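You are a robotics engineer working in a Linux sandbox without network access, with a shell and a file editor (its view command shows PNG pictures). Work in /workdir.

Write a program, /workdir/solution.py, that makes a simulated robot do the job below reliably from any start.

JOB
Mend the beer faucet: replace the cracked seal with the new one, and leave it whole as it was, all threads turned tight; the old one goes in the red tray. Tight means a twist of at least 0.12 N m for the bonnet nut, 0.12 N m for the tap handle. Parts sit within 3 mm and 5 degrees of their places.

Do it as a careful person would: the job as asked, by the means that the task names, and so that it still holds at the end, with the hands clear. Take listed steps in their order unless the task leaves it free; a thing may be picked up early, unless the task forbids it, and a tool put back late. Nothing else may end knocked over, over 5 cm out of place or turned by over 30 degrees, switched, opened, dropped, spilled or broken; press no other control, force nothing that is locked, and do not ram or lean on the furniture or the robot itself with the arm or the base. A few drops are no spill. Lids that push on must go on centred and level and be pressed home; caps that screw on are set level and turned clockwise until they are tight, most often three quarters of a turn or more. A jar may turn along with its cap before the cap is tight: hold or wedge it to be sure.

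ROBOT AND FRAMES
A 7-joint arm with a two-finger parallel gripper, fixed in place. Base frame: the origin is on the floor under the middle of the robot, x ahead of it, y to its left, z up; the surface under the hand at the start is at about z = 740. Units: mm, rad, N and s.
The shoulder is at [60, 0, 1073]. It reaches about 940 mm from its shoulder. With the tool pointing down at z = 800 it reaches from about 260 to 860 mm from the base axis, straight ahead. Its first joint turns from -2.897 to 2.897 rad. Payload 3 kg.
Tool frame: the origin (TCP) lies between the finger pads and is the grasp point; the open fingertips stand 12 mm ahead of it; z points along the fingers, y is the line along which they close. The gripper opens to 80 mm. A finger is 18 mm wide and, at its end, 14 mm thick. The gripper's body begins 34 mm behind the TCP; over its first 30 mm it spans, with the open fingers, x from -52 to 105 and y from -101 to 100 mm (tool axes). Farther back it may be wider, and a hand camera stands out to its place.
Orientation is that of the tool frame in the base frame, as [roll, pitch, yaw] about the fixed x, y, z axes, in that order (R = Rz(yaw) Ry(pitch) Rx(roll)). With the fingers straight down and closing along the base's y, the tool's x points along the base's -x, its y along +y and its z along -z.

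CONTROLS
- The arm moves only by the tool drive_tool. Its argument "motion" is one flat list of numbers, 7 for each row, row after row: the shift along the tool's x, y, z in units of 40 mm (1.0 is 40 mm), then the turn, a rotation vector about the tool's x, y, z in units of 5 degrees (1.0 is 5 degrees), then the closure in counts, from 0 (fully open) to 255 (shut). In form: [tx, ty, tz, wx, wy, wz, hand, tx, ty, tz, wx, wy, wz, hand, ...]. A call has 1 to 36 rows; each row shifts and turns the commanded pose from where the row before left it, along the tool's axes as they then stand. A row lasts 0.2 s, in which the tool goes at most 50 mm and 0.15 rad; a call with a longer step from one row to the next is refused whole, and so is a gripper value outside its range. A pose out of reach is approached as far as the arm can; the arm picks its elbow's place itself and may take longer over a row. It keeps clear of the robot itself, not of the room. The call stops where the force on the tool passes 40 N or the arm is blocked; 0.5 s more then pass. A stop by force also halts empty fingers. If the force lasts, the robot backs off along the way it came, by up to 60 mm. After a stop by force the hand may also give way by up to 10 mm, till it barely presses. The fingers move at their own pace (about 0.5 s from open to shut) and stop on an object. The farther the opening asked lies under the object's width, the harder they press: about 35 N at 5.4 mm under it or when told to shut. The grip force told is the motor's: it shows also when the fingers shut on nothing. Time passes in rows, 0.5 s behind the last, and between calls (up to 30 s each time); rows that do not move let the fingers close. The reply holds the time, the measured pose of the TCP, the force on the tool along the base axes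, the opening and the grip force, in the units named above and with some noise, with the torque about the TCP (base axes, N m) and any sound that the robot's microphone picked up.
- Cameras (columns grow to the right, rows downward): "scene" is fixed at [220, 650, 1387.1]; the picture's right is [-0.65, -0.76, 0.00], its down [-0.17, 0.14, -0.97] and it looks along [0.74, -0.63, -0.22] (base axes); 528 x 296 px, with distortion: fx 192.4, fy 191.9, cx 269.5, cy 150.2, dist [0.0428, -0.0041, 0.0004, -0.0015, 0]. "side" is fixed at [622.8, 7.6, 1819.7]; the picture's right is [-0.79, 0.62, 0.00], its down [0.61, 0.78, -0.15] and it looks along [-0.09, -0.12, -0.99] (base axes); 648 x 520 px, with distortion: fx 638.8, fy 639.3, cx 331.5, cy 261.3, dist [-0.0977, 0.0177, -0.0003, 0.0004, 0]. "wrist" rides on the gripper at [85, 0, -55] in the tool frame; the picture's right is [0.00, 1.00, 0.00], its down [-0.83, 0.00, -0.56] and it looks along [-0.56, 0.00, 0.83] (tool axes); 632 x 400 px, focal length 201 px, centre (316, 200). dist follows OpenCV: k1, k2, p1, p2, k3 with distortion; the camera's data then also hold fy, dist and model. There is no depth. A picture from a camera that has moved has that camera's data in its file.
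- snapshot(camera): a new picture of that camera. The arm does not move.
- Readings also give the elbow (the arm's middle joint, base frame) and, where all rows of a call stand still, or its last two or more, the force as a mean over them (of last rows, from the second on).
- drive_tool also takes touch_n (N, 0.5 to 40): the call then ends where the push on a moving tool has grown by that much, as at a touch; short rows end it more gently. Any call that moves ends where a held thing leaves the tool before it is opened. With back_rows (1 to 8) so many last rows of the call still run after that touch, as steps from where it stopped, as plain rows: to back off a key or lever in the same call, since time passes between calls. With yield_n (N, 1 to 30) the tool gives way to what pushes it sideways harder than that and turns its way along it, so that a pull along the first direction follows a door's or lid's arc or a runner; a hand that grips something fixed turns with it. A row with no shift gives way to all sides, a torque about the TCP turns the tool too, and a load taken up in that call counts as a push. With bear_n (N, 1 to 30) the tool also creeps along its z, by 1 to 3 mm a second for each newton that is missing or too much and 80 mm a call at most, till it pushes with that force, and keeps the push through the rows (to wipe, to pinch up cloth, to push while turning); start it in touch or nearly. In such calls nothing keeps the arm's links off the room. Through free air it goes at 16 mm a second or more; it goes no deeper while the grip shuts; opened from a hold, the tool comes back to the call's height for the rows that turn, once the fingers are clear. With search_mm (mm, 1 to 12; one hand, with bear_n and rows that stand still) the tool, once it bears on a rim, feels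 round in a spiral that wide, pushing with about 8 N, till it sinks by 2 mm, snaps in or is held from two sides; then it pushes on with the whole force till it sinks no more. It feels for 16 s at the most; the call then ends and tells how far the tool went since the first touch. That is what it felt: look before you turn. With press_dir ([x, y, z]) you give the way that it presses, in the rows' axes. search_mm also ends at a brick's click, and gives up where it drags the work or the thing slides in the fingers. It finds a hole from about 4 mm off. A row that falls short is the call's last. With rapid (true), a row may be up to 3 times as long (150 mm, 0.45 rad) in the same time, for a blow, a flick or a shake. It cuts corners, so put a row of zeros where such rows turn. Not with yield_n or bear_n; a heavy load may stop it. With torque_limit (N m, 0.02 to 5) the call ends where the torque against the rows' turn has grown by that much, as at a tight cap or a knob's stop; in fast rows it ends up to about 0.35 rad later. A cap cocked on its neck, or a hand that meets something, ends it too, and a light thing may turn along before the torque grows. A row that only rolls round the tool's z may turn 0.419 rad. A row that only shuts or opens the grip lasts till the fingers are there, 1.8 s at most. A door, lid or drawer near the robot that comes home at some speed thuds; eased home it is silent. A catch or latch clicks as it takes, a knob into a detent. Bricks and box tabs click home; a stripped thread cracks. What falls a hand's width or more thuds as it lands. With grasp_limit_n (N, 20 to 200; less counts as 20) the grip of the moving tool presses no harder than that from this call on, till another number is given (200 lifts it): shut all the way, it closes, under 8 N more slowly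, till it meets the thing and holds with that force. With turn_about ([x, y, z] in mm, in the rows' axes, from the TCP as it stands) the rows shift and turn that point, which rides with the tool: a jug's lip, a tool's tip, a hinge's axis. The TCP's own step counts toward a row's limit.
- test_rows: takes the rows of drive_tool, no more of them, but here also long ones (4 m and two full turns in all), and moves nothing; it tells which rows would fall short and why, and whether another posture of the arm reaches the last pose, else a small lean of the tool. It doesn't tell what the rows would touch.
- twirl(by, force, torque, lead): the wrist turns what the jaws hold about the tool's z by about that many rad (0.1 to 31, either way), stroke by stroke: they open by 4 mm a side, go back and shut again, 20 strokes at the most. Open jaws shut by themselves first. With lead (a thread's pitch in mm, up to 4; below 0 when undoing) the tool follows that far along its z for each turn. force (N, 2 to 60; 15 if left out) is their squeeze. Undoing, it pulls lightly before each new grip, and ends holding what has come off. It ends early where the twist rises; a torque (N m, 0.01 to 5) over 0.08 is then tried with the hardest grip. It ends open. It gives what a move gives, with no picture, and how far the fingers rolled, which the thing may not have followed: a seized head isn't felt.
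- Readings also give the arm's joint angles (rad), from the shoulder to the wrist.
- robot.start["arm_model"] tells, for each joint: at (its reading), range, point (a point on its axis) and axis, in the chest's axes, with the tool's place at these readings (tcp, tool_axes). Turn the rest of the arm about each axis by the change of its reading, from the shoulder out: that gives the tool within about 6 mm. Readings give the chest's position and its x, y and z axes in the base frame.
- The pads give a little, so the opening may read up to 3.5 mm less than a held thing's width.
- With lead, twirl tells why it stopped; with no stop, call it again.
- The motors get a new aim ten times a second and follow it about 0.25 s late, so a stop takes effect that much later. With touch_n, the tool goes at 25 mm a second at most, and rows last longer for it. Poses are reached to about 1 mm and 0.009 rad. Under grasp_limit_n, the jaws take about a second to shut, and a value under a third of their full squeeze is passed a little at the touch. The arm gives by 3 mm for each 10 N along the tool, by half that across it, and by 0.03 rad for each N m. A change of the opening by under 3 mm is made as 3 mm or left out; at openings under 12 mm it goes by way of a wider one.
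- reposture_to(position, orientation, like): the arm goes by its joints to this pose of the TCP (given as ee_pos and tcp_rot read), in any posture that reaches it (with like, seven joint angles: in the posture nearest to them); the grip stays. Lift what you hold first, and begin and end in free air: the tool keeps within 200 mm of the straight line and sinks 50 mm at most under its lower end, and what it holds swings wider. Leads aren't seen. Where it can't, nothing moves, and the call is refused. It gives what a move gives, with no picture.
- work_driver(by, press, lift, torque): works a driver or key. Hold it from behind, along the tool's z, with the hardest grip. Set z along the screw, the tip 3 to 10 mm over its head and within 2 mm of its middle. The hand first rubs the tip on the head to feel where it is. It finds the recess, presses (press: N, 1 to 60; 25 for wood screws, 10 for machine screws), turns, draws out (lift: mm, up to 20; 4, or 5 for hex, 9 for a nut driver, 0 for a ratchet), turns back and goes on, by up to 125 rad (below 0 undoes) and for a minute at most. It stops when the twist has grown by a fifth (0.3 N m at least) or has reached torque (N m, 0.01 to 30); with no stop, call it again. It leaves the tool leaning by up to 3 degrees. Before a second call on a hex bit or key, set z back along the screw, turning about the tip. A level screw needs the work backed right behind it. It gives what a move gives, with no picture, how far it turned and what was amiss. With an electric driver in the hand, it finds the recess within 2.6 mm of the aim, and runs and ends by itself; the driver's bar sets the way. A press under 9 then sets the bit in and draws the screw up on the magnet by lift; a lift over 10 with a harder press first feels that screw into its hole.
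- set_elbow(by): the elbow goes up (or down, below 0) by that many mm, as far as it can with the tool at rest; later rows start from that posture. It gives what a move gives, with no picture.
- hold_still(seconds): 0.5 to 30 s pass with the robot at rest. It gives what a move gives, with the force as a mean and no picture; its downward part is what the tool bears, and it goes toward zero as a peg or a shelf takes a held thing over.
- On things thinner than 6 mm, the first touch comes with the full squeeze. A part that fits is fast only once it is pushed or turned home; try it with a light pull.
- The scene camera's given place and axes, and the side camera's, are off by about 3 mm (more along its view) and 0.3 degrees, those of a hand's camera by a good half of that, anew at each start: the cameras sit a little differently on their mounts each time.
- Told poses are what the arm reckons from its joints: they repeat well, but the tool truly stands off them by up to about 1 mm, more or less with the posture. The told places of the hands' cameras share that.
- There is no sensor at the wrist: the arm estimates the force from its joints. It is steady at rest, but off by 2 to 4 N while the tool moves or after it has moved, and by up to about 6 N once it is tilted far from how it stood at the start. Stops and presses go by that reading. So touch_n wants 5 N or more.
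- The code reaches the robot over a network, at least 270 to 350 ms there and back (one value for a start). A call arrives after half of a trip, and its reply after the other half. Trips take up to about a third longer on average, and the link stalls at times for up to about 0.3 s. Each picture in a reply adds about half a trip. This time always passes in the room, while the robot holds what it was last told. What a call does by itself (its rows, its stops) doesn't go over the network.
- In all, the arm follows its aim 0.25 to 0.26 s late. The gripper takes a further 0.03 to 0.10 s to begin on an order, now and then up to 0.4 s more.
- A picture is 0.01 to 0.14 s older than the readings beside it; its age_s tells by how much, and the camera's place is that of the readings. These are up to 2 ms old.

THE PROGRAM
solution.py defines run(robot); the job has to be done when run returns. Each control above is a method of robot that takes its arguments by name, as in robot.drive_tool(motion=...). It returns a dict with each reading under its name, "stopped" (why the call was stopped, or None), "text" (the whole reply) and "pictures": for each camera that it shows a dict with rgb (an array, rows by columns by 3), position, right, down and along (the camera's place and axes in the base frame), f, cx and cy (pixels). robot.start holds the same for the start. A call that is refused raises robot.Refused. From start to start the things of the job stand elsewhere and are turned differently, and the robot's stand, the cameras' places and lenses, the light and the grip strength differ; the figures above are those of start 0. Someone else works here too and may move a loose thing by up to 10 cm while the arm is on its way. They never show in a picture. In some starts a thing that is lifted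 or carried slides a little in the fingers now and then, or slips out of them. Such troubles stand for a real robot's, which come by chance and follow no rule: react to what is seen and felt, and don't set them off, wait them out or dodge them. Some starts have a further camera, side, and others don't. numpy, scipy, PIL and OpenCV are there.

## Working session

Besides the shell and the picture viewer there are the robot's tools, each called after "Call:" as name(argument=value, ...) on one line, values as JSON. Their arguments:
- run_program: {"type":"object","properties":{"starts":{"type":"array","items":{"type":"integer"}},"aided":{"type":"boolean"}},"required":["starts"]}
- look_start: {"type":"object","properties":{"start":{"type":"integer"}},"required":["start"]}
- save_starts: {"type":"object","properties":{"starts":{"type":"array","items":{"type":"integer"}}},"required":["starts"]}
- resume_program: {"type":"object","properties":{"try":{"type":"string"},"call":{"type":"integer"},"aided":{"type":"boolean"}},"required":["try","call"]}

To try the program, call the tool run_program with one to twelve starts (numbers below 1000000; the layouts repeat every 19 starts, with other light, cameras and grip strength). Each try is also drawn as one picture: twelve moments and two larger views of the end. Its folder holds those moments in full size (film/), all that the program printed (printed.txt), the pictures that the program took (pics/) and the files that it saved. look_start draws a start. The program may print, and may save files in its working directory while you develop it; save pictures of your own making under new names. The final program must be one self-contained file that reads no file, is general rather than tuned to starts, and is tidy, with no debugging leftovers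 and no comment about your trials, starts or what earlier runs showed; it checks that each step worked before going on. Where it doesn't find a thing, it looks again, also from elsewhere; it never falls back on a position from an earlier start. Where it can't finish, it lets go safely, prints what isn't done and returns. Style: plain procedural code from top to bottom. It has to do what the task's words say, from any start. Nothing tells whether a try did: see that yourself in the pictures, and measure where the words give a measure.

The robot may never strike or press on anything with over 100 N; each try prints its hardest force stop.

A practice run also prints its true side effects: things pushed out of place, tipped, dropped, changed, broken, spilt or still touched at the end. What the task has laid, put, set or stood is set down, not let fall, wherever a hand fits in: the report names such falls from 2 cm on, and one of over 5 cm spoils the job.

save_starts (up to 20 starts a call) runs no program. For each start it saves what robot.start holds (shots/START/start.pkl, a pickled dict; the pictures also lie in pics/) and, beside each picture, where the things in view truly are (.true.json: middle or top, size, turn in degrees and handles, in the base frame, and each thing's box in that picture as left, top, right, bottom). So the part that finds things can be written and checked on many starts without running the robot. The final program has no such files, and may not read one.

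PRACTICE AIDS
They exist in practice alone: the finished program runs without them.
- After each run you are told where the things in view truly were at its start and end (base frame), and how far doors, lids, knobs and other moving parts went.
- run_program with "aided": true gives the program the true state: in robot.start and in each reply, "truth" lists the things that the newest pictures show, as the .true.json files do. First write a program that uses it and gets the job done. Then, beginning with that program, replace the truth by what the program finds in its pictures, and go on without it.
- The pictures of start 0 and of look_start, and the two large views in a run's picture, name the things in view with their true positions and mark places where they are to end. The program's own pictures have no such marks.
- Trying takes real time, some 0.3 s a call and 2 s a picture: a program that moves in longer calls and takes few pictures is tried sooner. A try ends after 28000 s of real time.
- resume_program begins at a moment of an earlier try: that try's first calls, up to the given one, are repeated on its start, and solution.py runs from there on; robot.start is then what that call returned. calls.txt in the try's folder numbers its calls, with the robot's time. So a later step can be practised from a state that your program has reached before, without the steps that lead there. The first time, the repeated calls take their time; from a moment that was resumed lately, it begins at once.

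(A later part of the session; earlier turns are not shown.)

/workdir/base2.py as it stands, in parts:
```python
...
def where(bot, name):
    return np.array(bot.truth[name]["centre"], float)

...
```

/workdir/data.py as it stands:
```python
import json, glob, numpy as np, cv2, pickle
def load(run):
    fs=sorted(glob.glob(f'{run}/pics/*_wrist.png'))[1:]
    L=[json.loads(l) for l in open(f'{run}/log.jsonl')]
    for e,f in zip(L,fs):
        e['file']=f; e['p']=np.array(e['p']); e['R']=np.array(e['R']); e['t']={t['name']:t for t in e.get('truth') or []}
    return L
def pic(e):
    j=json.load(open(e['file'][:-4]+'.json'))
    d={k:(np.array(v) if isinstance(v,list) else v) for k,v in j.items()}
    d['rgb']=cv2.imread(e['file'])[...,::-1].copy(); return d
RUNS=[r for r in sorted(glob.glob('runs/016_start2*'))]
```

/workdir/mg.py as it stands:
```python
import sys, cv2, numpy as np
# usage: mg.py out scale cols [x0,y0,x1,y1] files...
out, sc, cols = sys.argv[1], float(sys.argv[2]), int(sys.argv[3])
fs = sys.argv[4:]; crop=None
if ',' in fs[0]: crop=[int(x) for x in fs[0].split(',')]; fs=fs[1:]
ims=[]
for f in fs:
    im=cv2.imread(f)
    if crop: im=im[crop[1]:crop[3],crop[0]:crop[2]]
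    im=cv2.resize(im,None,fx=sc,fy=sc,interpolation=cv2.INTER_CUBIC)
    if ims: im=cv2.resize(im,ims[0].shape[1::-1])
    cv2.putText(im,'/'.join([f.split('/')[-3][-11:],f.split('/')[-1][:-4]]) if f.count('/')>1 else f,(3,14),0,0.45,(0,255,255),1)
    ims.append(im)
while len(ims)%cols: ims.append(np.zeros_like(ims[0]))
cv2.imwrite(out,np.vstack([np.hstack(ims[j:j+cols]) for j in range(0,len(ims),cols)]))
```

```bash
cd /workdir; cat lib.py | head -80; cat ortho.py; cat runs/016_start200/pics/002_wrist.json; python3 -c "
import data
for r in data.RUNS:
    L=data.load(r); print(r,len(L),L[-1]['tag'])
L=data.load(data.RUNS[0])
for e in L: print(e['n'],e['tag'],e['names'],e['file'][-13:],e['p'],e['w'])
"
```

```text
import numpy as np, cv2
from scipy.spatial.transform import Rotation as Rot

def pose(r):
    return np.array(r["ee_pos"], float), Rot.from_euler("xyz", r["tcp_rot"]).as_matrix()

def down(yaw, tilt=0.0):
    """fingers down; camera looks toward heading yaw; tilt>0 leans the fingers toward that heading"""
    R0 = np.diag([-1.0, 1.0, -1.0])
    return Rot.from_euler("z", yaw).as_matrix() @ Rot.from_euler("y", -tilt).as_matrix() @ R0

def wrap(a, mid=0.0):
    return (a - mid + np.pi) % (2 * np.pi) - np.pi + mid

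def bearing(p):
    return np.arctan2(p[1], p[0] - 60.0)

def heading(R):
    return np.arctan2(-R[0, 1], R[1, 1])

def rz(a):
    return Rot.from_euler("z", a).as_matrix()

def rows_to(p0, R0, p1, R1, hand, step=40.0, turn=0.13):
    h0 = wrap(heading(R0), bearing(p0) - S['r']['joint angles'][6])
    h1 = wrap(heading(R1), bearing(p1) + 0.78)
    L0, L1 = rz(-h0) @ R0, rz(-h1) @ R1
    rv = Rot.from_matrix(L0.T @ L1).as_rotvec()
    n = int(max(1, np.ceil(np.linalg.norm(p1 - p0) / step), np.ceil((np.linalg.norm(rv) + abs(h1 - h0)) / turn)))
    rows = []
    R = R0
    for i in range(1, n + 1):
        Rn = rz(h0 + (h1 - h0) * i / n) @ L0 @ Rot.from_rotvec(rv * i / n).as_matrix()
        rows.append(list(R.T @ (p1 - p0) / n / 40.0) + list(np.degrees(Rot.from_matrix(R.T @ Rn).as_rotvec()) / 5.0) + [hand])
        R = Rn
    return rows

S = {}
def call(robot, name, **kw):
    r = getattr(robot, name)(**kw)
    if "ee_pos" in r: S["r"] = r
    return r

def move(robot, p, R=None, hand=None, step=40.0, turn=0.13, **kw):
    p0, R0 = pose(S["r"])
    if R is None: R = R0
    if hand is None: hand = S.get("hand", 0)
    S["hand"] = hand
    rows = rows_to(p0, R0, np.array(p, float), R, hand, step, turn)
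    for i in range(0, len(rows), 36):
        r = call(robot, "drive_tool", motion=[float(x) for row in rows[i:i + 36] for x in row], **kw)
        if "out of reach" in r["text"]: print(r["text"]); raise RuntimeError("reach")
        if r["stopped"]: break
    return r

def brief(r):
    return " | ".join(l for l in r["text"].split("\n") if not l.startswith(("chest", "elbow", "pictures")))

def thing(r, name):
    for t in r["truth"]:
        if t["name"] == name: return t

def tr(r, *names):
    for t in r["truth"]:
        if not names or any(n in t["name"] for n in names): print("   ", t["name"], t.get("centre"), t.get("yaw"), t.get("tilt"), t.get("foot_top_z"), t.get("size"))
def sb(r):
    return f"t{r['t']} p{r['ee_pos']} r{r['tcp_rot']} F{r['ft_force']} T{r['torque']} w{r['grip_width']} g{r['gripper_force']} {r['stopped']} " + " ".join(f"{k}={v}" for k, v in r.items() if k not in ('t','ee_pos','tcp_rot','ft_force','torque','grip_width','gripper_force','stopped','text','truth','pictures','joint angles','elbow','chest position','chest axes', "joints allow a turn about the tool's z of"))
def fine(robot, p, R=None, tol=0.45, **kw):
    r = move(robot, p, R, **kw)
    for i in range(5):
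        q, Rq = pose(r)
        e = np.array(p, float) - q
        if np.linalg.norm(e[:2]) < tol and abs(e[2]) < 1.0: break
        r = call(robot, "drive_tool", motion=list(Rq.T @ e * 0.7 / 40) + [0, 0, 0, S["hand"]])
    print("   fine", i, np.round(e, 1))
    return r
def grip(robot, hand, **kw):
    S["hand"] = hand
    return call(robot, "drive_tool", motion=[0, 0, 0, 0, 0, 0, hand], **kw)
def snap(robot, *n):
import pickle, numpy as np, cv2, json
def project(pic, P):
    d=P-pic['position']; z=d@pic['along']; x=d@pic['right']/z; y=d@pic['down']/z
    if 'dist' in pic:
        k1,k2,p1,p2,k3=pic['dist']; r2=x*x+y*y; s=1+k1*r2+k2*r2*r2+k3*r2**3
        x,y=x*s+2*p1*x*y+p2*(r2+2*x*x), y*s+p1*(r2+2*y*y)+2*p2*x*y
    return np.stack([pic['f']*x+pic['cx'],pic.get('fy',pic['f'])*y+pic['cy']],-1)
ims=[]
for i in range(19):
    s=pickle.load(open(f'shots/{i}/start.pkl','rb')); t={x['name']:x for x in json.load(open(f'shots/{i}/pics/000_side.true.json'))['things']}
    c=np.array(t['bonnet nut']['centre']); a=np.radians(t['bonnet nut']['yaw']+90); f=np.array([np.cos(a),np.sin(a),0]); l=np.array([-f[1],f[0],0])
    sd=np.array(t['new seal']['centre'])-c
    print(i,'seal f,l',round(sd@f),round(sd@l),'shoulder f,l',round((np.array([60,0,0])-c)@f),round((np.array([60,0,0])-c)@l))
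    if i in (0,3,5,7,10,16):
        F,L=np.meshgrid(np.arange(400,-300,-1.5),np.arange(500,-450,-1.5),indexing='ij')
        P=c*[1,1,0]+F[...,None]*f+L[...,None]*l+[0,0,740]
        uv=project(s['pictures']['side'],P).astype(np.float32)
        im=cv2.remap(s['pictures']['side']['rgb'],uv[...,0],uv[...,1],cv2.INTER_LINEAR)[...,::-1].copy()
        for v in range(-200,400,100): cv2.line(im,(0,int((400-v)/1.5)),(999,int((400-v)/1.5)),(255,255,0) if v else (0,0,255),1)
        for v in range(-400,500,100): cv2.line(im,(int((500-v)/1.5),0),(int((500-v)/1.5),999),(255,255,0) if v else (0,0,255),1)
        ims.append(im)
cv2.imwrite('v/a.png',np.vstack([np.hstack(ims[:3]),np.hstack(ims[3:])]))
{"position": [254.1, 358.5, 1261.0], "right": [-0.878, 0.4788, -0.0026], "down": [0.4405, 0.8099, 0.3874], "along": [0.1876, 0.3389, -0.922], "f": 201.4, "cx": 316.0, "cy": 200.0, "age_s": 0.068}runs/016_start200 65 done
runs/016_start201 67 done
runs/016_start202 60 lost
runs/016_start203 61 lost
runs/016_start204 67 done
runs/016_start205 65 done
runs/016_start206 67 done
runs/016_start207 65 done
runs/016_start208 71 done
runs/016_start209 65 done
runs/016_start210 58 lost
1 first [] 002_wrist.png [ 289.2  422.5 1189.9] 80.0
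2 survey [] 004_wrist.png [ 360.   507.3 1130.3] 80.0
3 survey [] 007_wrist.png [ 179.1  578.2 1129.8] 80.0
4 survey [] 010_wrist.png [ -16.4  584.9 1130.3] 80.0
5 above [] 012_wrist.png [ 171.5  676.9 1028.9] 80.0
6 ring [] 015_wrist.png [174.3 682.8 995.2] 80.0
7 ring [] 017_wrist.png [174.8 683.  996.3] 80.0
8 ring [] 020_wrist.png [174.1 681.1 994.6] 80.0
9 off ['tap handle'] 054_wrist.png [173.1 681.9 986.4] 25.5
10 turned ['tap handle'] 057_wrist.png [172.5 682.2 986.1] 25.3
11 carried ['tap handle'] 059_wrist.png [144.  469.8 985.4] 25.3
12 lowered ['tap handle'] 062_wrist.png [145.3 470.4 824.7] 25.3
13 set ['tap handle'] 067_wrist.png [144.9 470.1 850.1] 46.5
14 stem ring [] 071_wrist.png [174.  682.7 929.7] 46.5
15 stem ring [] 073_wrist.png [172.1 683.4 929. ] 46.5
16 stem ring [] 076_wrist.png [173.8 682.4 930.3] 46.5
17 off ['bonnet nut'] 145_wrist.png [173.1 682.6 945.4] 27.4
18 turned ['bonnet nut'] 147_wrist.png [173.2 683.5 945.4] 27.4
19 carried ['bonnet nut'] 149_wrist.png [  2.6 611.5 945.5] 27.4
20 lowered ['bonnet nut'] 151_wrist.png [  3.8 612.3 777.4] 27.4
21 set ['bonnet nut'] 156_wrist.png [  3.6 610.6 804.5] 47.4
22 old seal ['cracked seal'] 159_wrist.png [172.1 683.8 930. ] 36.3
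23 gripped ['cracked seal'] 168_wrist.png [172.6 683.2 868.6] 17.5
24 off ['cracked seal'] 170_wrist.png [172.2 683.7 930.2] 17.5
25 over tray ['cracked seal'] 172_wrist.png [304.1 494.5 899.8] 17.5
26 carried ['cracked seal'] 175_wrist.png [304.1 494.7 899.7] 17.5
27 lowered ['cracked seal'] 177_wrist.png [304.  495.9 773.1] 17.5
28 set ['cracked seal'] 181_wrist.png [304.1 495.9 802.2] 38.4
29 tray ['cracked seal'] 183_wrist.png [304.2 495.9 930.4] 38.4
30 high ['new seal'] 186_wrist.png [ -7.3 789.4 940.9] 38.4
31 hover ['new seal'] 188_wrist.png [ -6.8 797.3 802.2] 38.4
32 low ['new seal'] 191_wrist.png [ -8.6 807.  766.7] 38.4
33 at ['new seal'] 194_wrist.png [ -9.3 806.1 761. ] 38.4
34 gripped ['new seal'] 196_wrist.png [ -9.2 806.  760.8] 17.2
35 lifted ['new seal'] 198_wrist.png [ -8.4 796.6 785.7] 17.2
36 raised ['new seal'] 201_wrist.png [ -6.4 776.8 935.7] 17.2
37 over stem ['new seal'] 203_wrist.png [172.7 679.2 933.2] 17.2
38 at stem ['new seal'] 205_wrist.png [173.  679.1 914.5] 17.2
39 on stem ['new seal'] 207_wrist.png [173.7 679.4 902.2] 17.2
40 searched ['new seal'] 210_wrist.png [173.2 680.5 868.7] 17.2
41 on stem ['new seal'] 212_wrist.png [173.2 680.4 868.7] 17.2
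42 seated ['new seal'] 215_wrist.png [173.7 680.7 929.6] 36.3
43 high ['bonnet nut'] 217_wrist.png [  4.2 591.9 940.5] 49.2
44 hover ['bonnet nut'] 219_wrist.png [  5.5 610.2 805.8] 49.2
45 at ['bonnet nut'] 222_wrist.png [  3.3 612.  760.1] 49.2
46 gripped ['bonnet nut'] 225_wrist.png [  3.2 611.9 759.9] 27.1
47 lifted ['bonnet nut'] 227_wrist.png [  3.6 611.9 784.5] 27.1
48 raised ['bonnet nut'] 229_wrist.png [  4.7 591.6 943.2] 27.1
49 over stem ['bonnet nut'] 231_wrist.png [173.4 683.3 940.7] 27.1
50 at stem ['bonnet nut'] 234_wrist.png [174.8 682.5 920.7] 27.1
51 on stem ['bonnet nut'] 236_wrist.png [173.7 683.4 875.4] 27.1
52 screwed ['bonnet nut'] 328_wrist.png [173.1 684.6 867.2] 46.9
53 nut done ['bonnet nut'] 330_wrist.png [173.  684.  929.8] 46.9
54 high ['tap handle'] 332_wrist.png [141.2 452.  938.5] 46.9
55 hover ['tap handle'] 334_wrist.png [146.2 471.3 850.6] 46.9
56 at ['tap handle'] 336_wrist.png [145.2 470.8 806.7] 46.9
57 gripped ['tap handle'] 338_wrist.png [145.4 470.8 806.9] 25.1
58 lifted ['tap handle'] 341_wrist.png [145.1 471.  831.6] 25.1
59 raised ['tap handle'] 343_wrist.png [141.8 450.3 988.7] 25.1
60 over stem ['tap handle'] 345_wrist.png [172.1 685.1 987.2] 25.1
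61 at stem ['tap handle'] 347_wrist.png [172.3 683.4 967.7] 25.1
62 on stem ['tap handle'] 349_wrist.png [172.5 683.2 953.9] 25.1
63 screwed ['tap handle'] 390_wrist.png [172.4 683.6 949.2] 46.5
64 done ['tap handle', 'bonnet nut'] 392_wrist.png [ 172.3  682.9 1000.2] 46.5
65 done ['tap handle', 'bonnet nut'] 394_wrist.png [ 129.3  642.  1029.6] 46.5
```

```bash
cd /workdir; P=runs/016_start200/pics; python3 mg.py v/a.png 1.0 3 $P/002_wrist.png $P/007_wrist.png $P/012_wrist.png $P/015_wrist.png $P/017_wrist.png $P/020_wrist.png $P/067_wrist.png $P/071_wrist.png $P/076_wrist.png $P/156_wrist.png $P/159_wrist.png $P/183_wrist.png
```

```text
(no output)
```

View /workdir/v/a.png

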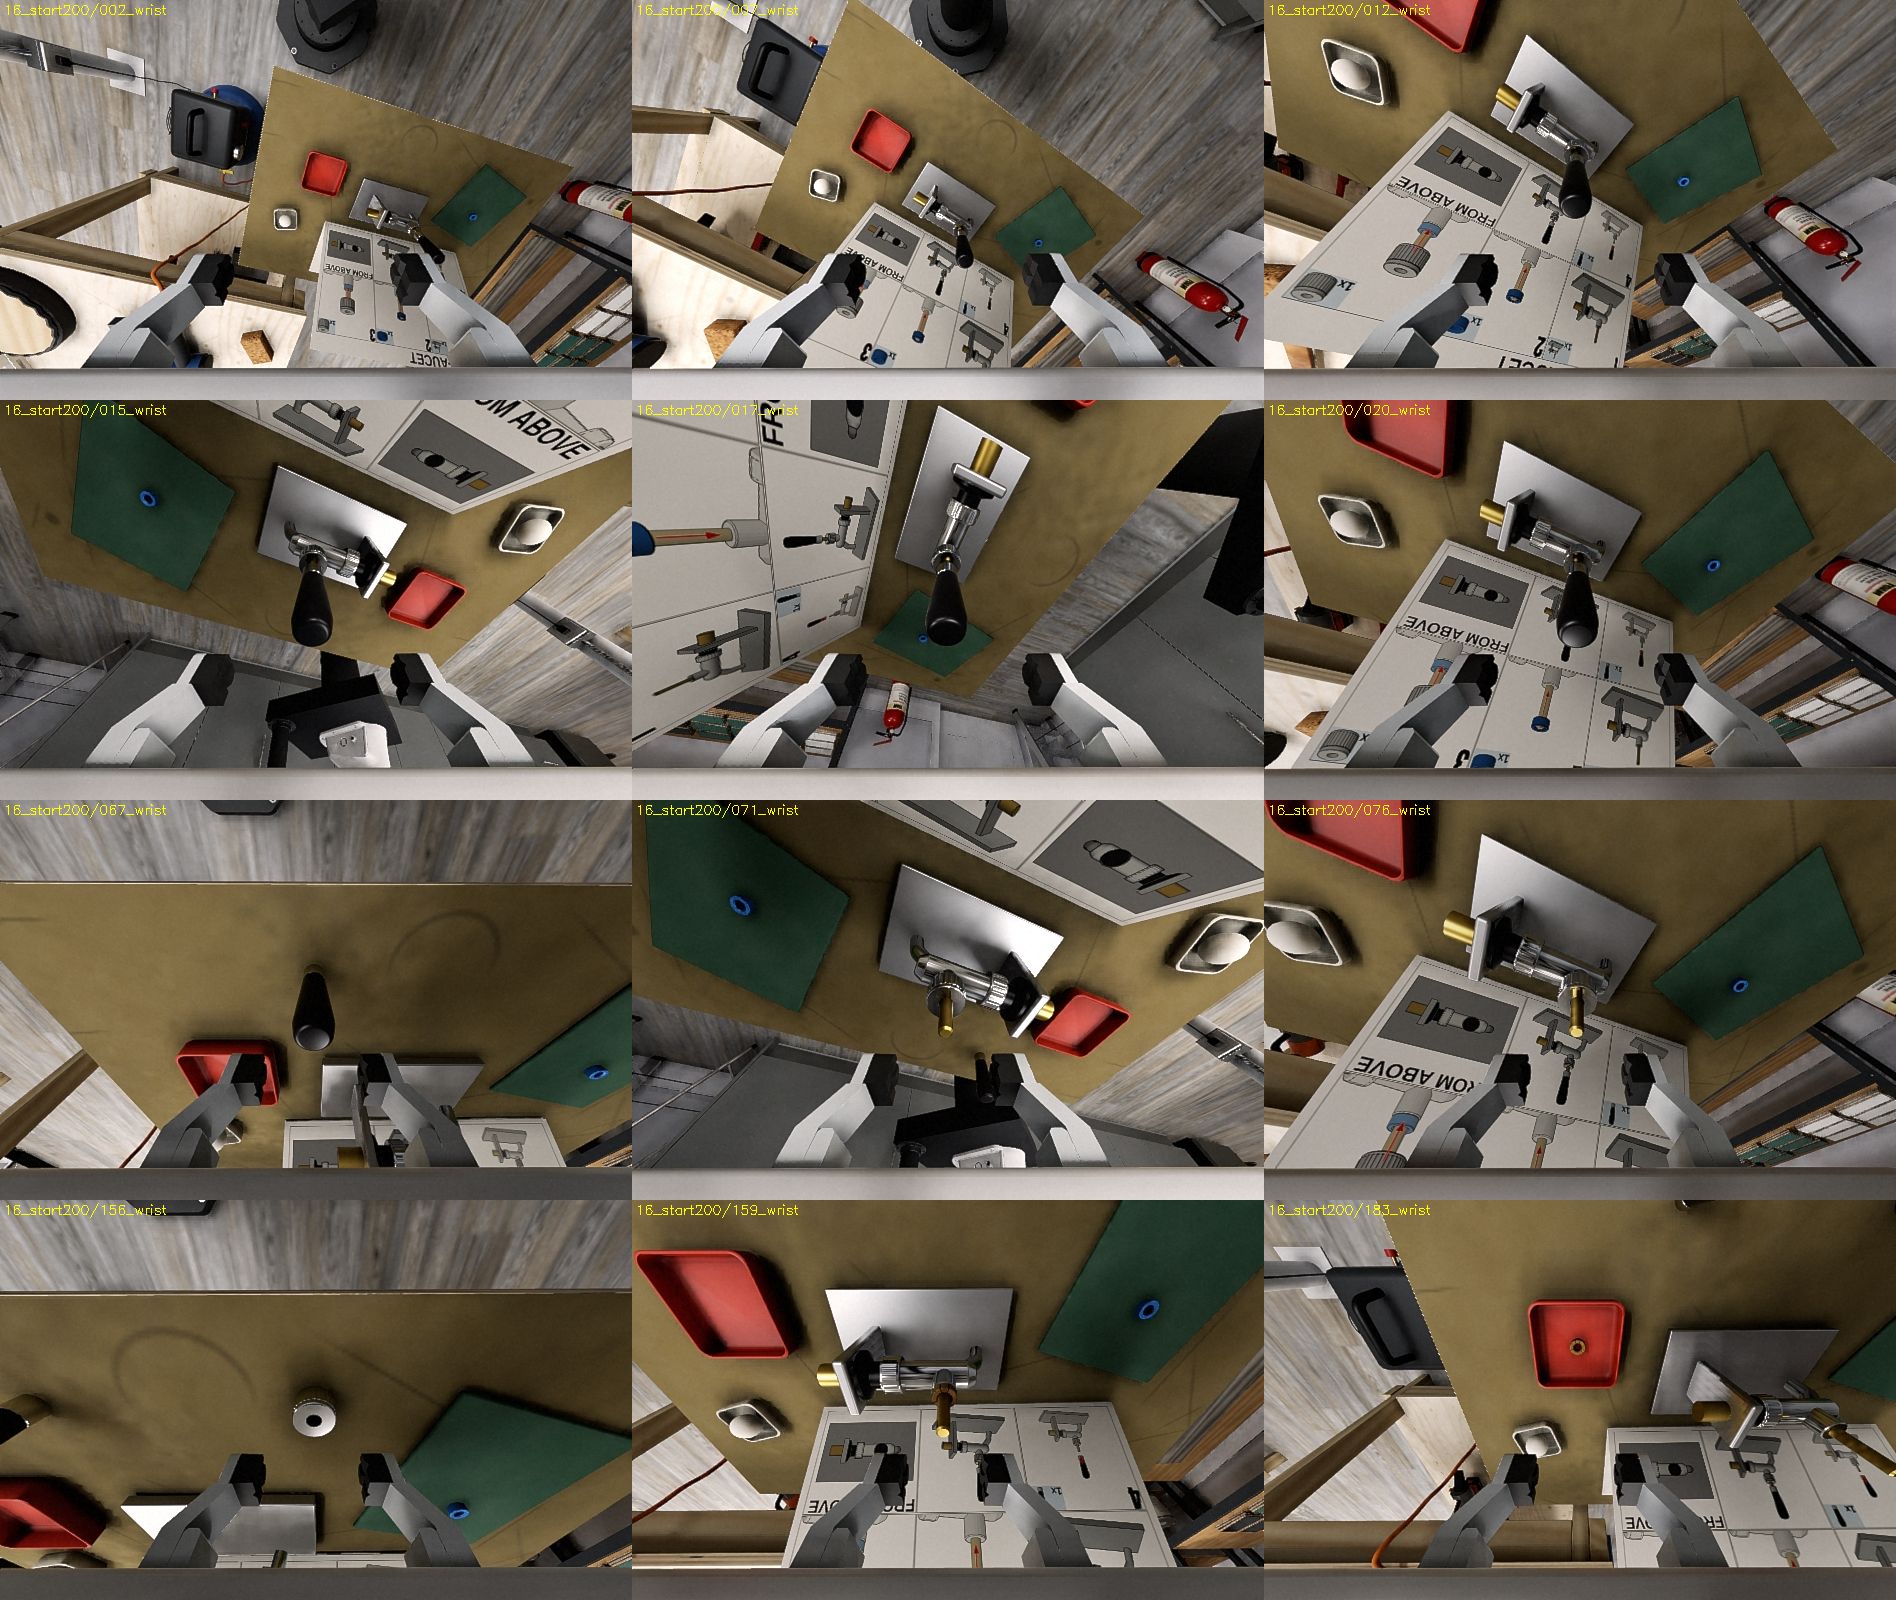

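```bash
cd /workdir; cat > crops.py <<'E'
import data, numpy as np, cv2, sys
def proj(p,P):
    d=P-p['position']; z=d@p['along']; return np.array([p['cx']-.5+p['f']*d@p['right']/z, p['cy']-.5+p['f']*d@p['down']/z])
def crop(e,P,w=40,h=40,s=2.4):
    p=data.pic(e); u=proj(p,np.array(P,float))
    return cv2.resize(cv2.getRectSubPix(p['rgb'][...,::-1].copy(),(2*w,2*h),tuple(u)),None,fx=s,fy=s,interpolation=cv2.INTER_CUBIC)
if __name__=='__main__':
  rows=[]
  for r in data.RUNS[:9]:
    L=data.load(r); ims=[]
    for e in L:
        t=e['t']
        if e['tag']=='stem ring': ims.append(crop(e,[*t['bonnet nut']['centre'][:2],880]))
        if e['tag']=='old seal': ims.append(crop(e,[*t['cracked seal']['centre'][:2],880]))
        if e['tag']=='seated': ims.append(crop(e,[*t['new seal']['centre'][:2],880]))
        if e['tag']=='nut done': ims.append(crop(e,[*t['bonnet nut']['centre'][:2],880]))
    hv={}
    for e in L:
        if e['tag']=='hover' and e['names'][0] in e['t']: hv[e['names'][0]]=crop(e,e['t'][e['names'][0]]['centre'])
    ims+=list(hv.values())
    while len(ims)<9: ims.append(ims[0]*0)
    rows.append(np.hstack(ims[:9]))
  cv2.imwrite('v/a.png',np.vstack(rows))
E
python3 crops.py
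```

```text
(no output)
```

View /workdir/v/a.png

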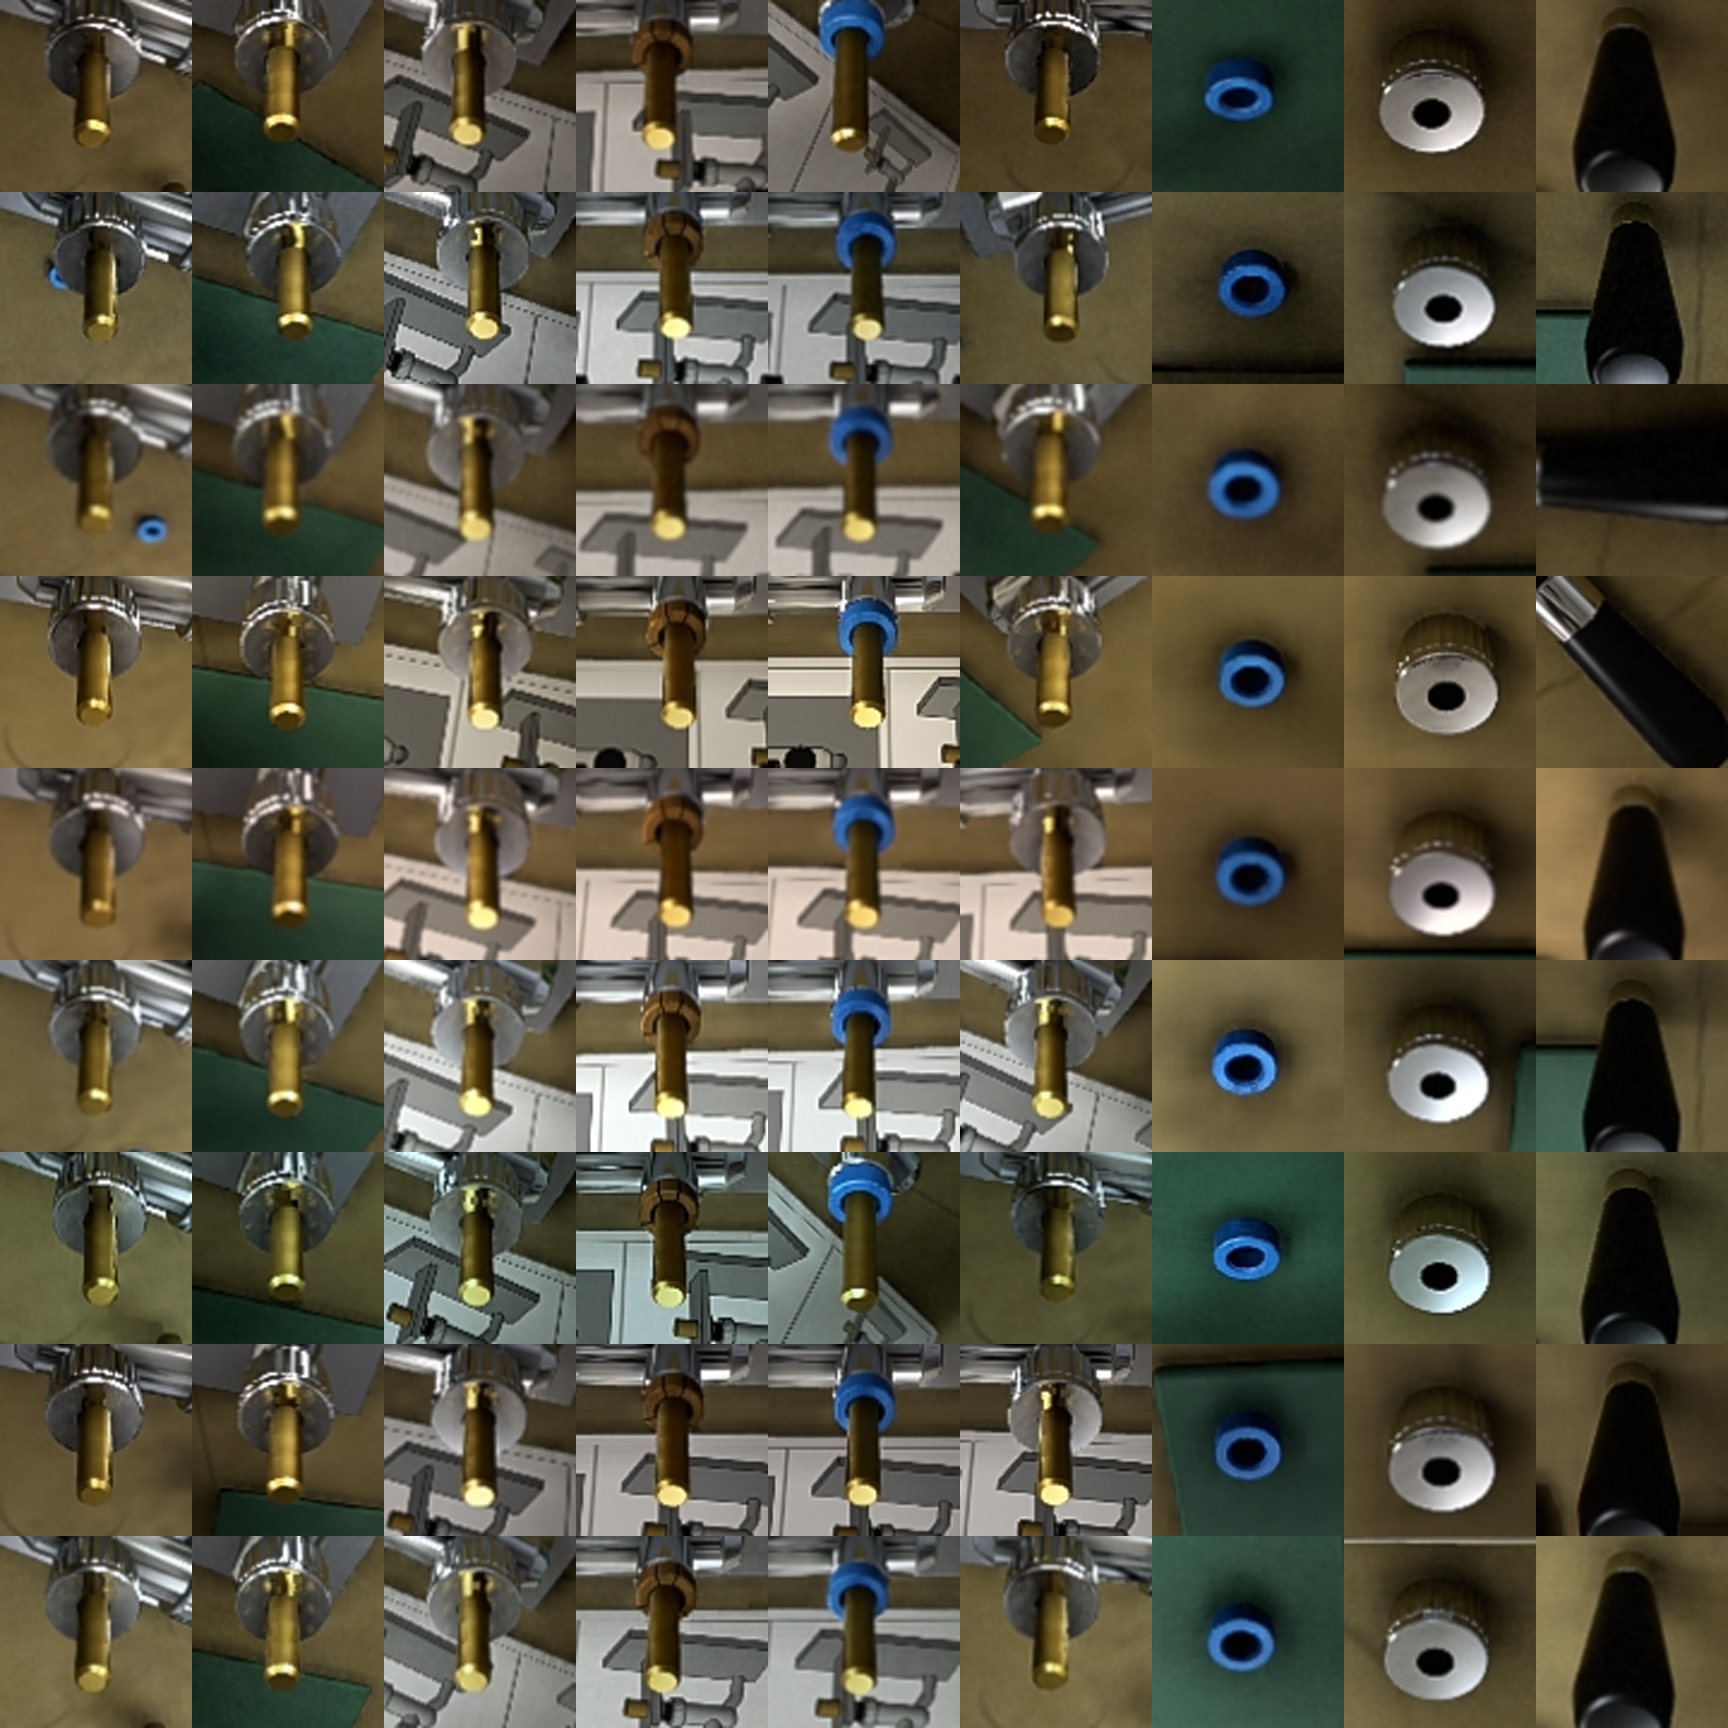

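```bash
cd /workdir; cat > vis.py <<'E'
import numpy as np, cv2
from types import SimpleNamespace
UP=np.array([0,0,1.0])
def at(p,z): return np.array([p[0],p[1],z],float)
def project(view, points):
    d = (points - view["position"]) @ np.array([view["right"], view["down"], view["along"]]).T
    depth = np.where(d[..., 2:] > 1.0, d[..., 2:], 1e-6)
    return view["f"] * d[..., :2] / depth + [view["cx"] - 0.5, view["cy"] - 0.5]
def sample(view, layer, points):
    uv = np.clip(project(view, points), -9, 9999).astype(np.float32)
    flat = uv.reshape(-1, 2); n=len(flat)
    flat = np.resize(flat, (-(-n//1000), 1000, 2))
    return cv2.remap(layer.astype(np.float32), flat, None, cv2.INTER_LINEAR, borderValue=np.nan).ravel()[:n].reshape(uv.shape[:-1])
def arc(r, h, lo, hi, n):
    return [(a, r, h) for a in np.radians(np.linspace(lo, hi, n))]
def sides(profile, n):
    hs, rs = np.array(profile, float).T
    return [(s*np.pi/2, abs(np.interp(h, hs, rs)), h) for h in np.linspace(hs[0], hs[-1], n) for s in (-1, 1)]
def steps(view, layer, outline, feet, gap):
    a, r, h = np.array(outline).T
    away = np.arctan2(*(feet - view["position"])[:, 1::-1].T)[:, None] + a
    out = np.stack([np.cos(away), np.sin(away), 0*away], -1)
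    rim = feet[:, None] + h[:, None]*UP + r[:, None]*out*np.sign(r)[:,None]
    out = out*np.sign(r)[:,None]
    return sample(view, layer, rim - gap*out) - sample(view, layer, rim + gap*out)
def grid(c, reach, step):
    t = np.arange(-reach, reach + step/2, step)
    return c + np.stack(np.meshgrid(t, t, [0.0]), -1).reshape(-1, 3)
def fit(view, part, foot, reach=8.0, gap=0.8):
    layer = view["rgb"].astype(np.float32) @ np.array(part["tint"], np.float32)
    for reach, step, g in ((reach, 0.8, 1.5), (1.2, 0.15, gap)):
        feet = grid(foot, reach, step)
        d = np.nan_to_num(steps(view, layer, part["outline"], feet, g))
        s = (d/np.sqrt(np.abs(d)+4)).mean(1)
        foot = feet[s.argmax()]
    return foot, s.max(), (d[s.argmax()]>6).mean()
HANDLE = dict(tint=(-.33,-.33,-.33), outline=sides([(17,8.6),(66,12.8)],14)+arc(11.5,78,-60,60,12)+arc(8.5,15,130,230,5))
STEM = dict(tint=(.5,.5,-1), outline=sides([(-24,4),(-2,4)],12)+arc(4,-0.7,-80,80,14))
NUT = dict(tint=(.2,.3,.5), outline=arc(13,21,-120,120,20)+arc(-4.6,21,0,340,18))
SEAL = dict(tint=(-1,0,1), outline=arc(9,7.5,-90,90,16)+arc(9,0.5,90,270,12))
E
cat > ev1.py <<'E'
import data, numpy as np, vis, time
from vis import *
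np.set_printoptions(precision=1,suppress=True,linewidth=200)
def ring(es,part,foot):
    A=[];b=[];q=[]
    for e in es:
        f,s,fr=fit(data.pic(e),part,foot(e)); q.append(round(fr,2))
        A.append(np.hstack([np.eye(2),e['R'][:2,:2]])); b.append(f[:2])
    A=np.vstack(A);b=np.hstack(b); x=np.linalg.lstsq(A,b,rcond=None)[0]
    return x[:2]-foot(es[0])[:2],x[2:],np.abs(A@x-b).max(),q
for r in data.RUNS:
    L=data.load(r)
    h=ring([e for e in L if e['tag']=='ring'],HANDLE,lambda e:at(e['t']['tap handle']['centre'],882))
    s=ring([e for e in L if e['tag']=='stem ring'],STEM,lambda e:at(e['t']['bonnet nut']['centre'],898))
    print(r[-3:],'handle',h[0],'e',h[1],'res %.2f'%h[2],h[3],'| stem',s[0],'e',s[1],'res %.2f'%s[2],s[3])
    out=[]
    for e in L:
        if e['tag'] in('old seal','seated','nut done'):
            n=e['names'][0]; c=at(e['t'][n]['centre'],898); f,sc,fr=fit(data.pic(e),STEM,c); out.append(f"{e['tag']} {(f-c)[:2]-e['R'][:2,:2]@h[1]} {fr:.2f}")
        if e['tag'] in('hover',) and e['names'][0] in e['t']:
            n=e['names'][0]; t=e['t'][n]; c=at(t['centre'],t['foot_top_z'][0]); f,sc,fr=fit(data.pic(e),{'new seal':SEAL,'bonnet nut':NUT,'tap handle':HANDLE}[n],c); out.append(f"{n} {(e['R'].T@(f-c))[:2]-h[1]} {fr:.2f}")
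    print('     ',' | '.join(out))
E
python3 ev1.py
```

```text
200 handle [ 0.1 -1.3] e [ 1.7 -2.6] res 0.97 [np.float64(0.8), np.float64(0.76), np.float64(0.8)] | stem [ 2.6 -1.3] e [ 3.1 -1.8] res 2.46 [np.float64(0.76), np.float64(1.0), np.float64(0.89)]
      old seal [ 0.9 -0. ] 1.00 | new seal [ 1.  -0.1] 1.00 | seated [ 1.3 -2.4] 0.97 | bonnet nut [0.  0.2] 0.97 | nut done [6.1 3.1] 0.89 | tap handle [3.2 0.5] 0.73
201 handle [-0.4  0.2] e [-1.   1.4] res 0.44 [np.float64(1.0), np.float64(0.96), np.float64(0.93)] | stem [-0.3 -0.3] e [1.1 1.1] res 0.27 [np.float64(0.84), np.float64(1.0), np.float64(1.0)]
      old seal [-2.7 -0.6] 1.00 | new seal [ 2.6 -0.3] 1.00 | seated [-2.4 -0.7] 1.00 | bonnet nut [ 1.9 -0.2] 1.00 | nut done [ 6.2 -2.2] 0.92 | tap handle [ 7.8 -0.6] 0.73
202 handle [-1.7  0.2] e [-1.1 -1.7] res 1.02 [np.float64(0.71), np.float64(0.78), np.float64(0.82)] | stem [ 2.  -1.3] e [ 0.7 -0.5] res 2.05 [np.float64(0.92), np.float64(1.0), np.float64(0.89)]
      old seal [0.3 0.6] 0.84 | new seal [-0.8  0.6] 1.00 | seated [1.  0.6] 0.84 | bonnet nut [-1.   1.1] 0.92 | nut done [ 4.2 -5.5] 1.00 | tap handle [-7.3  4.3] 0.18
203 handle [0.3 1.5] e [-2.5  0.6] res 0.65 [np.float64(0.8), np.float64(0.91), np.float64(0.84)] | stem [2.5 2.2] e [2.4 1.2] res 1.66 [np.float64(0.79), np.float64(1.0), np.float64(0.95)]
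      old seal [-2.2  1.3] 1.00 | new seal [1.7 0.3] 1.00 | seated [-3.  0.] 0.84 | bonnet nut [2.1 1. ] 0.97 | nut done [ 7.2 -4.1] 0.89 | tap handle [6.7 3.8] 0.36
204 handle [-2.1 -1.1] e [-2.2 -0.1] res 0.33 [np.float64(0.76), np.float64(0.76), np.float64(0.84)] | stem [1.2 2.4] e [-1.1  1.7] res 1.88 [np.float64(0.89), np.float64(1.0), np.float64(1.0)]
      old seal [-0.1  1.2] 0.92 | new seal [-0.8  0.5] 1.00 | seated [0.9 0.1] 0.92 | bonnet nut [-1.3  1.1] 0.92 | nut done [0.3 0.8] 0.97 | tap handle [1.8 0.6] 0.87
205 handle [-0.  -0.3] e [-4.1 -1. ] res 0.84 [np.float64(0.89), np.float64(1.0), np.float64(0.82)] | stem [ 0.5 -0.1] e [-1.6 -0.4] res 0.46 [np.float64(0.89), np.float64(1.0), np.float64(1.0)]
      old seal [-1.4  0.6] 1.00 | new seal [1.7 0. ] 1.00 | seated [-1.6 -0.2] 1.00 | bonnet nut [1.9 0.5] 0.97 | nut done [-1.7 -1.6] 1.00 | tap handle [2.7 1. ] 0.84
206 handle [-0.  -0.6] e [-1.2 -0.1] res 0.97 [np.float64(0.71), np.float64(0.76), np.float64(0.89)] | stem [ 2.  -2.7] e [1.5 0.3] res 3.26 [np.float64(0.89), np.float64(0.97), np.float64(1.0)]
      old seal [-0.1 -0.7] 1.00 | new seal [ 0.2 -0.6] 1.00 | seated [ 0.3 -1.7] 1.00 | bonnet nut [-0.4  0.2] 0.97 | nut done [8.  0.8] 0.89 | tap handle [ 1.4 -0.7] 0.84
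207 handle [-1.2 -1.4] e [-2.4 -1.5] res 1.40 [np.float64(0.58), np.float64(0.73), np.float64(0.87)] | stem [2.1 1.9] e [-0.   0.7] res 1.64 [np.float64(0.89), np.float64(1.0), np.float64(1.0)]
      old seal [-0.   2.1] 1.00 | new seal [-0.4  1.2] 0.96 | seated [0.2 1.9] 1.00 | bonnet nut [-1.2  2.6] 0.84 | nut done [0.2 1.7] 1.00 | tap handle [2.  0.9] 0.82
208 handle [-0.6  0.4] e [-3.3 -0.8] res 0.70 [np.float64(0.84), np.float64(0.87), np.float64(0.8)] | stem [ 0.5 -0.6] e [-1.6 -1.2] res 0.26 [np.float64(0.89), np.float64(1.0), np.float64(1.0)]
      old seal [-1.7 -1.7] 1.00 | new seal [ 0.7 -1.4] 0.93 | seated [-1.2 -0.6] 1.00 | bonnet nut [ 2.6 -1.1] 0.92 | bonnet nut [ 0.8 -0.1] 0.95 | nut done [8.3 0.7] 1.00 | tap handle [ 4.5 -0.9] 0.80
209 handle [-0.1  0.2] e [0.6 0.5] res 0.50 [np.float64(1.0), np.float64(1.0), np.float64(0.96)] | stem [0.2 0.1] e [2.8 0.7] res 0.63 [np.float64(0.87), np.float64(1.0), np.float64(1.0)]
      old seal [-1.4  1.1] 1.00 | new seal [ 1.5 -0.3] 1.00 | seated [-1.9  0.7] 0.97 | bonnet nut [ 2.3 -0.2] 1.00 | nut done [ 4.4 -6.3] 0.82 | tap handle [4.  0.1] 0.76
210 handle [-0.1  0.2] e [-2.  -0.3] res 0.49 [np.float64(0.98), np.float64(1.0), np.float64(0.98)] | stem [0.8 0.1] e [ 0.3 -0.4] res 0.27 [np.float64(0.92), np.float64(1.0), np.float64(0.92)]
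      old seal [-0.7 -1.8] 0.82 | new seal [1.6 0.2] 1.00 | seated [ 0.2 -1.6] 0.79 | bonnet nut [1.5 0.1] 1.00 | nut done [2.1 1.7] 0.95 | tap handle [8.6 9.8] 0.47
```

```bash
cd /workdir; cat > ov.py <<'E'
import data, numpy as np, cv2
from vis import *
def overlay(p,part,foot,w=45,h=60,s=4,cz=None):
    a,r,hh=np.array(part['outline']).T
    away=np.arctan2(*(foot-p['position'])[1::-1])+a
    P=foot+hh[:,None]*UP+np.abs(r)[:,None]*np.stack([np.cos(away),np.sin(away),0*a],-1)
    uv=project(p,P); c=np.round((uv.min(0)+uv.max(0))/2)
    im=cv2.getRectSubPix(p['rgb'][...,::-1].copy(),(2*w+1,2*h+1),tuple(c))
    im=(255*(im/255.)**0.7).astype(np.uint8)
    im=cv2.resize(im,None,fx=s,fy=s,interpolation=cv2.INTER_CUBIC)
    for q in uv: cv2.circle(im,tuple(np.round((q-c+[w,h]+.5)*s-.5).astype(int)),1,(0,0,255),-1)
    return im
if __name__=='__main__':
  rows=[]
  for r in [data.RUNS[i] for i in (0,1,4,7)]:
    L=data.load(r); ims=[]
    for e in L:
        if e['tag']=='ring' or e['tag']=='hover' and e['names']==['tap handle']:
            t=e['t']['tap handle']; p=data.pic(e); f,_,_=fit(p,HANDLE,at(t['centre'],t['foot_top_z'][0])); ims.append(overlay(p,HANDLE,f))
    rows.append(np.hstack(ims[:4]))
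  cv2.imwrite('v/a.png',np.vstack(rows))
E
python3 ov.py
```

```text
(no output)
```

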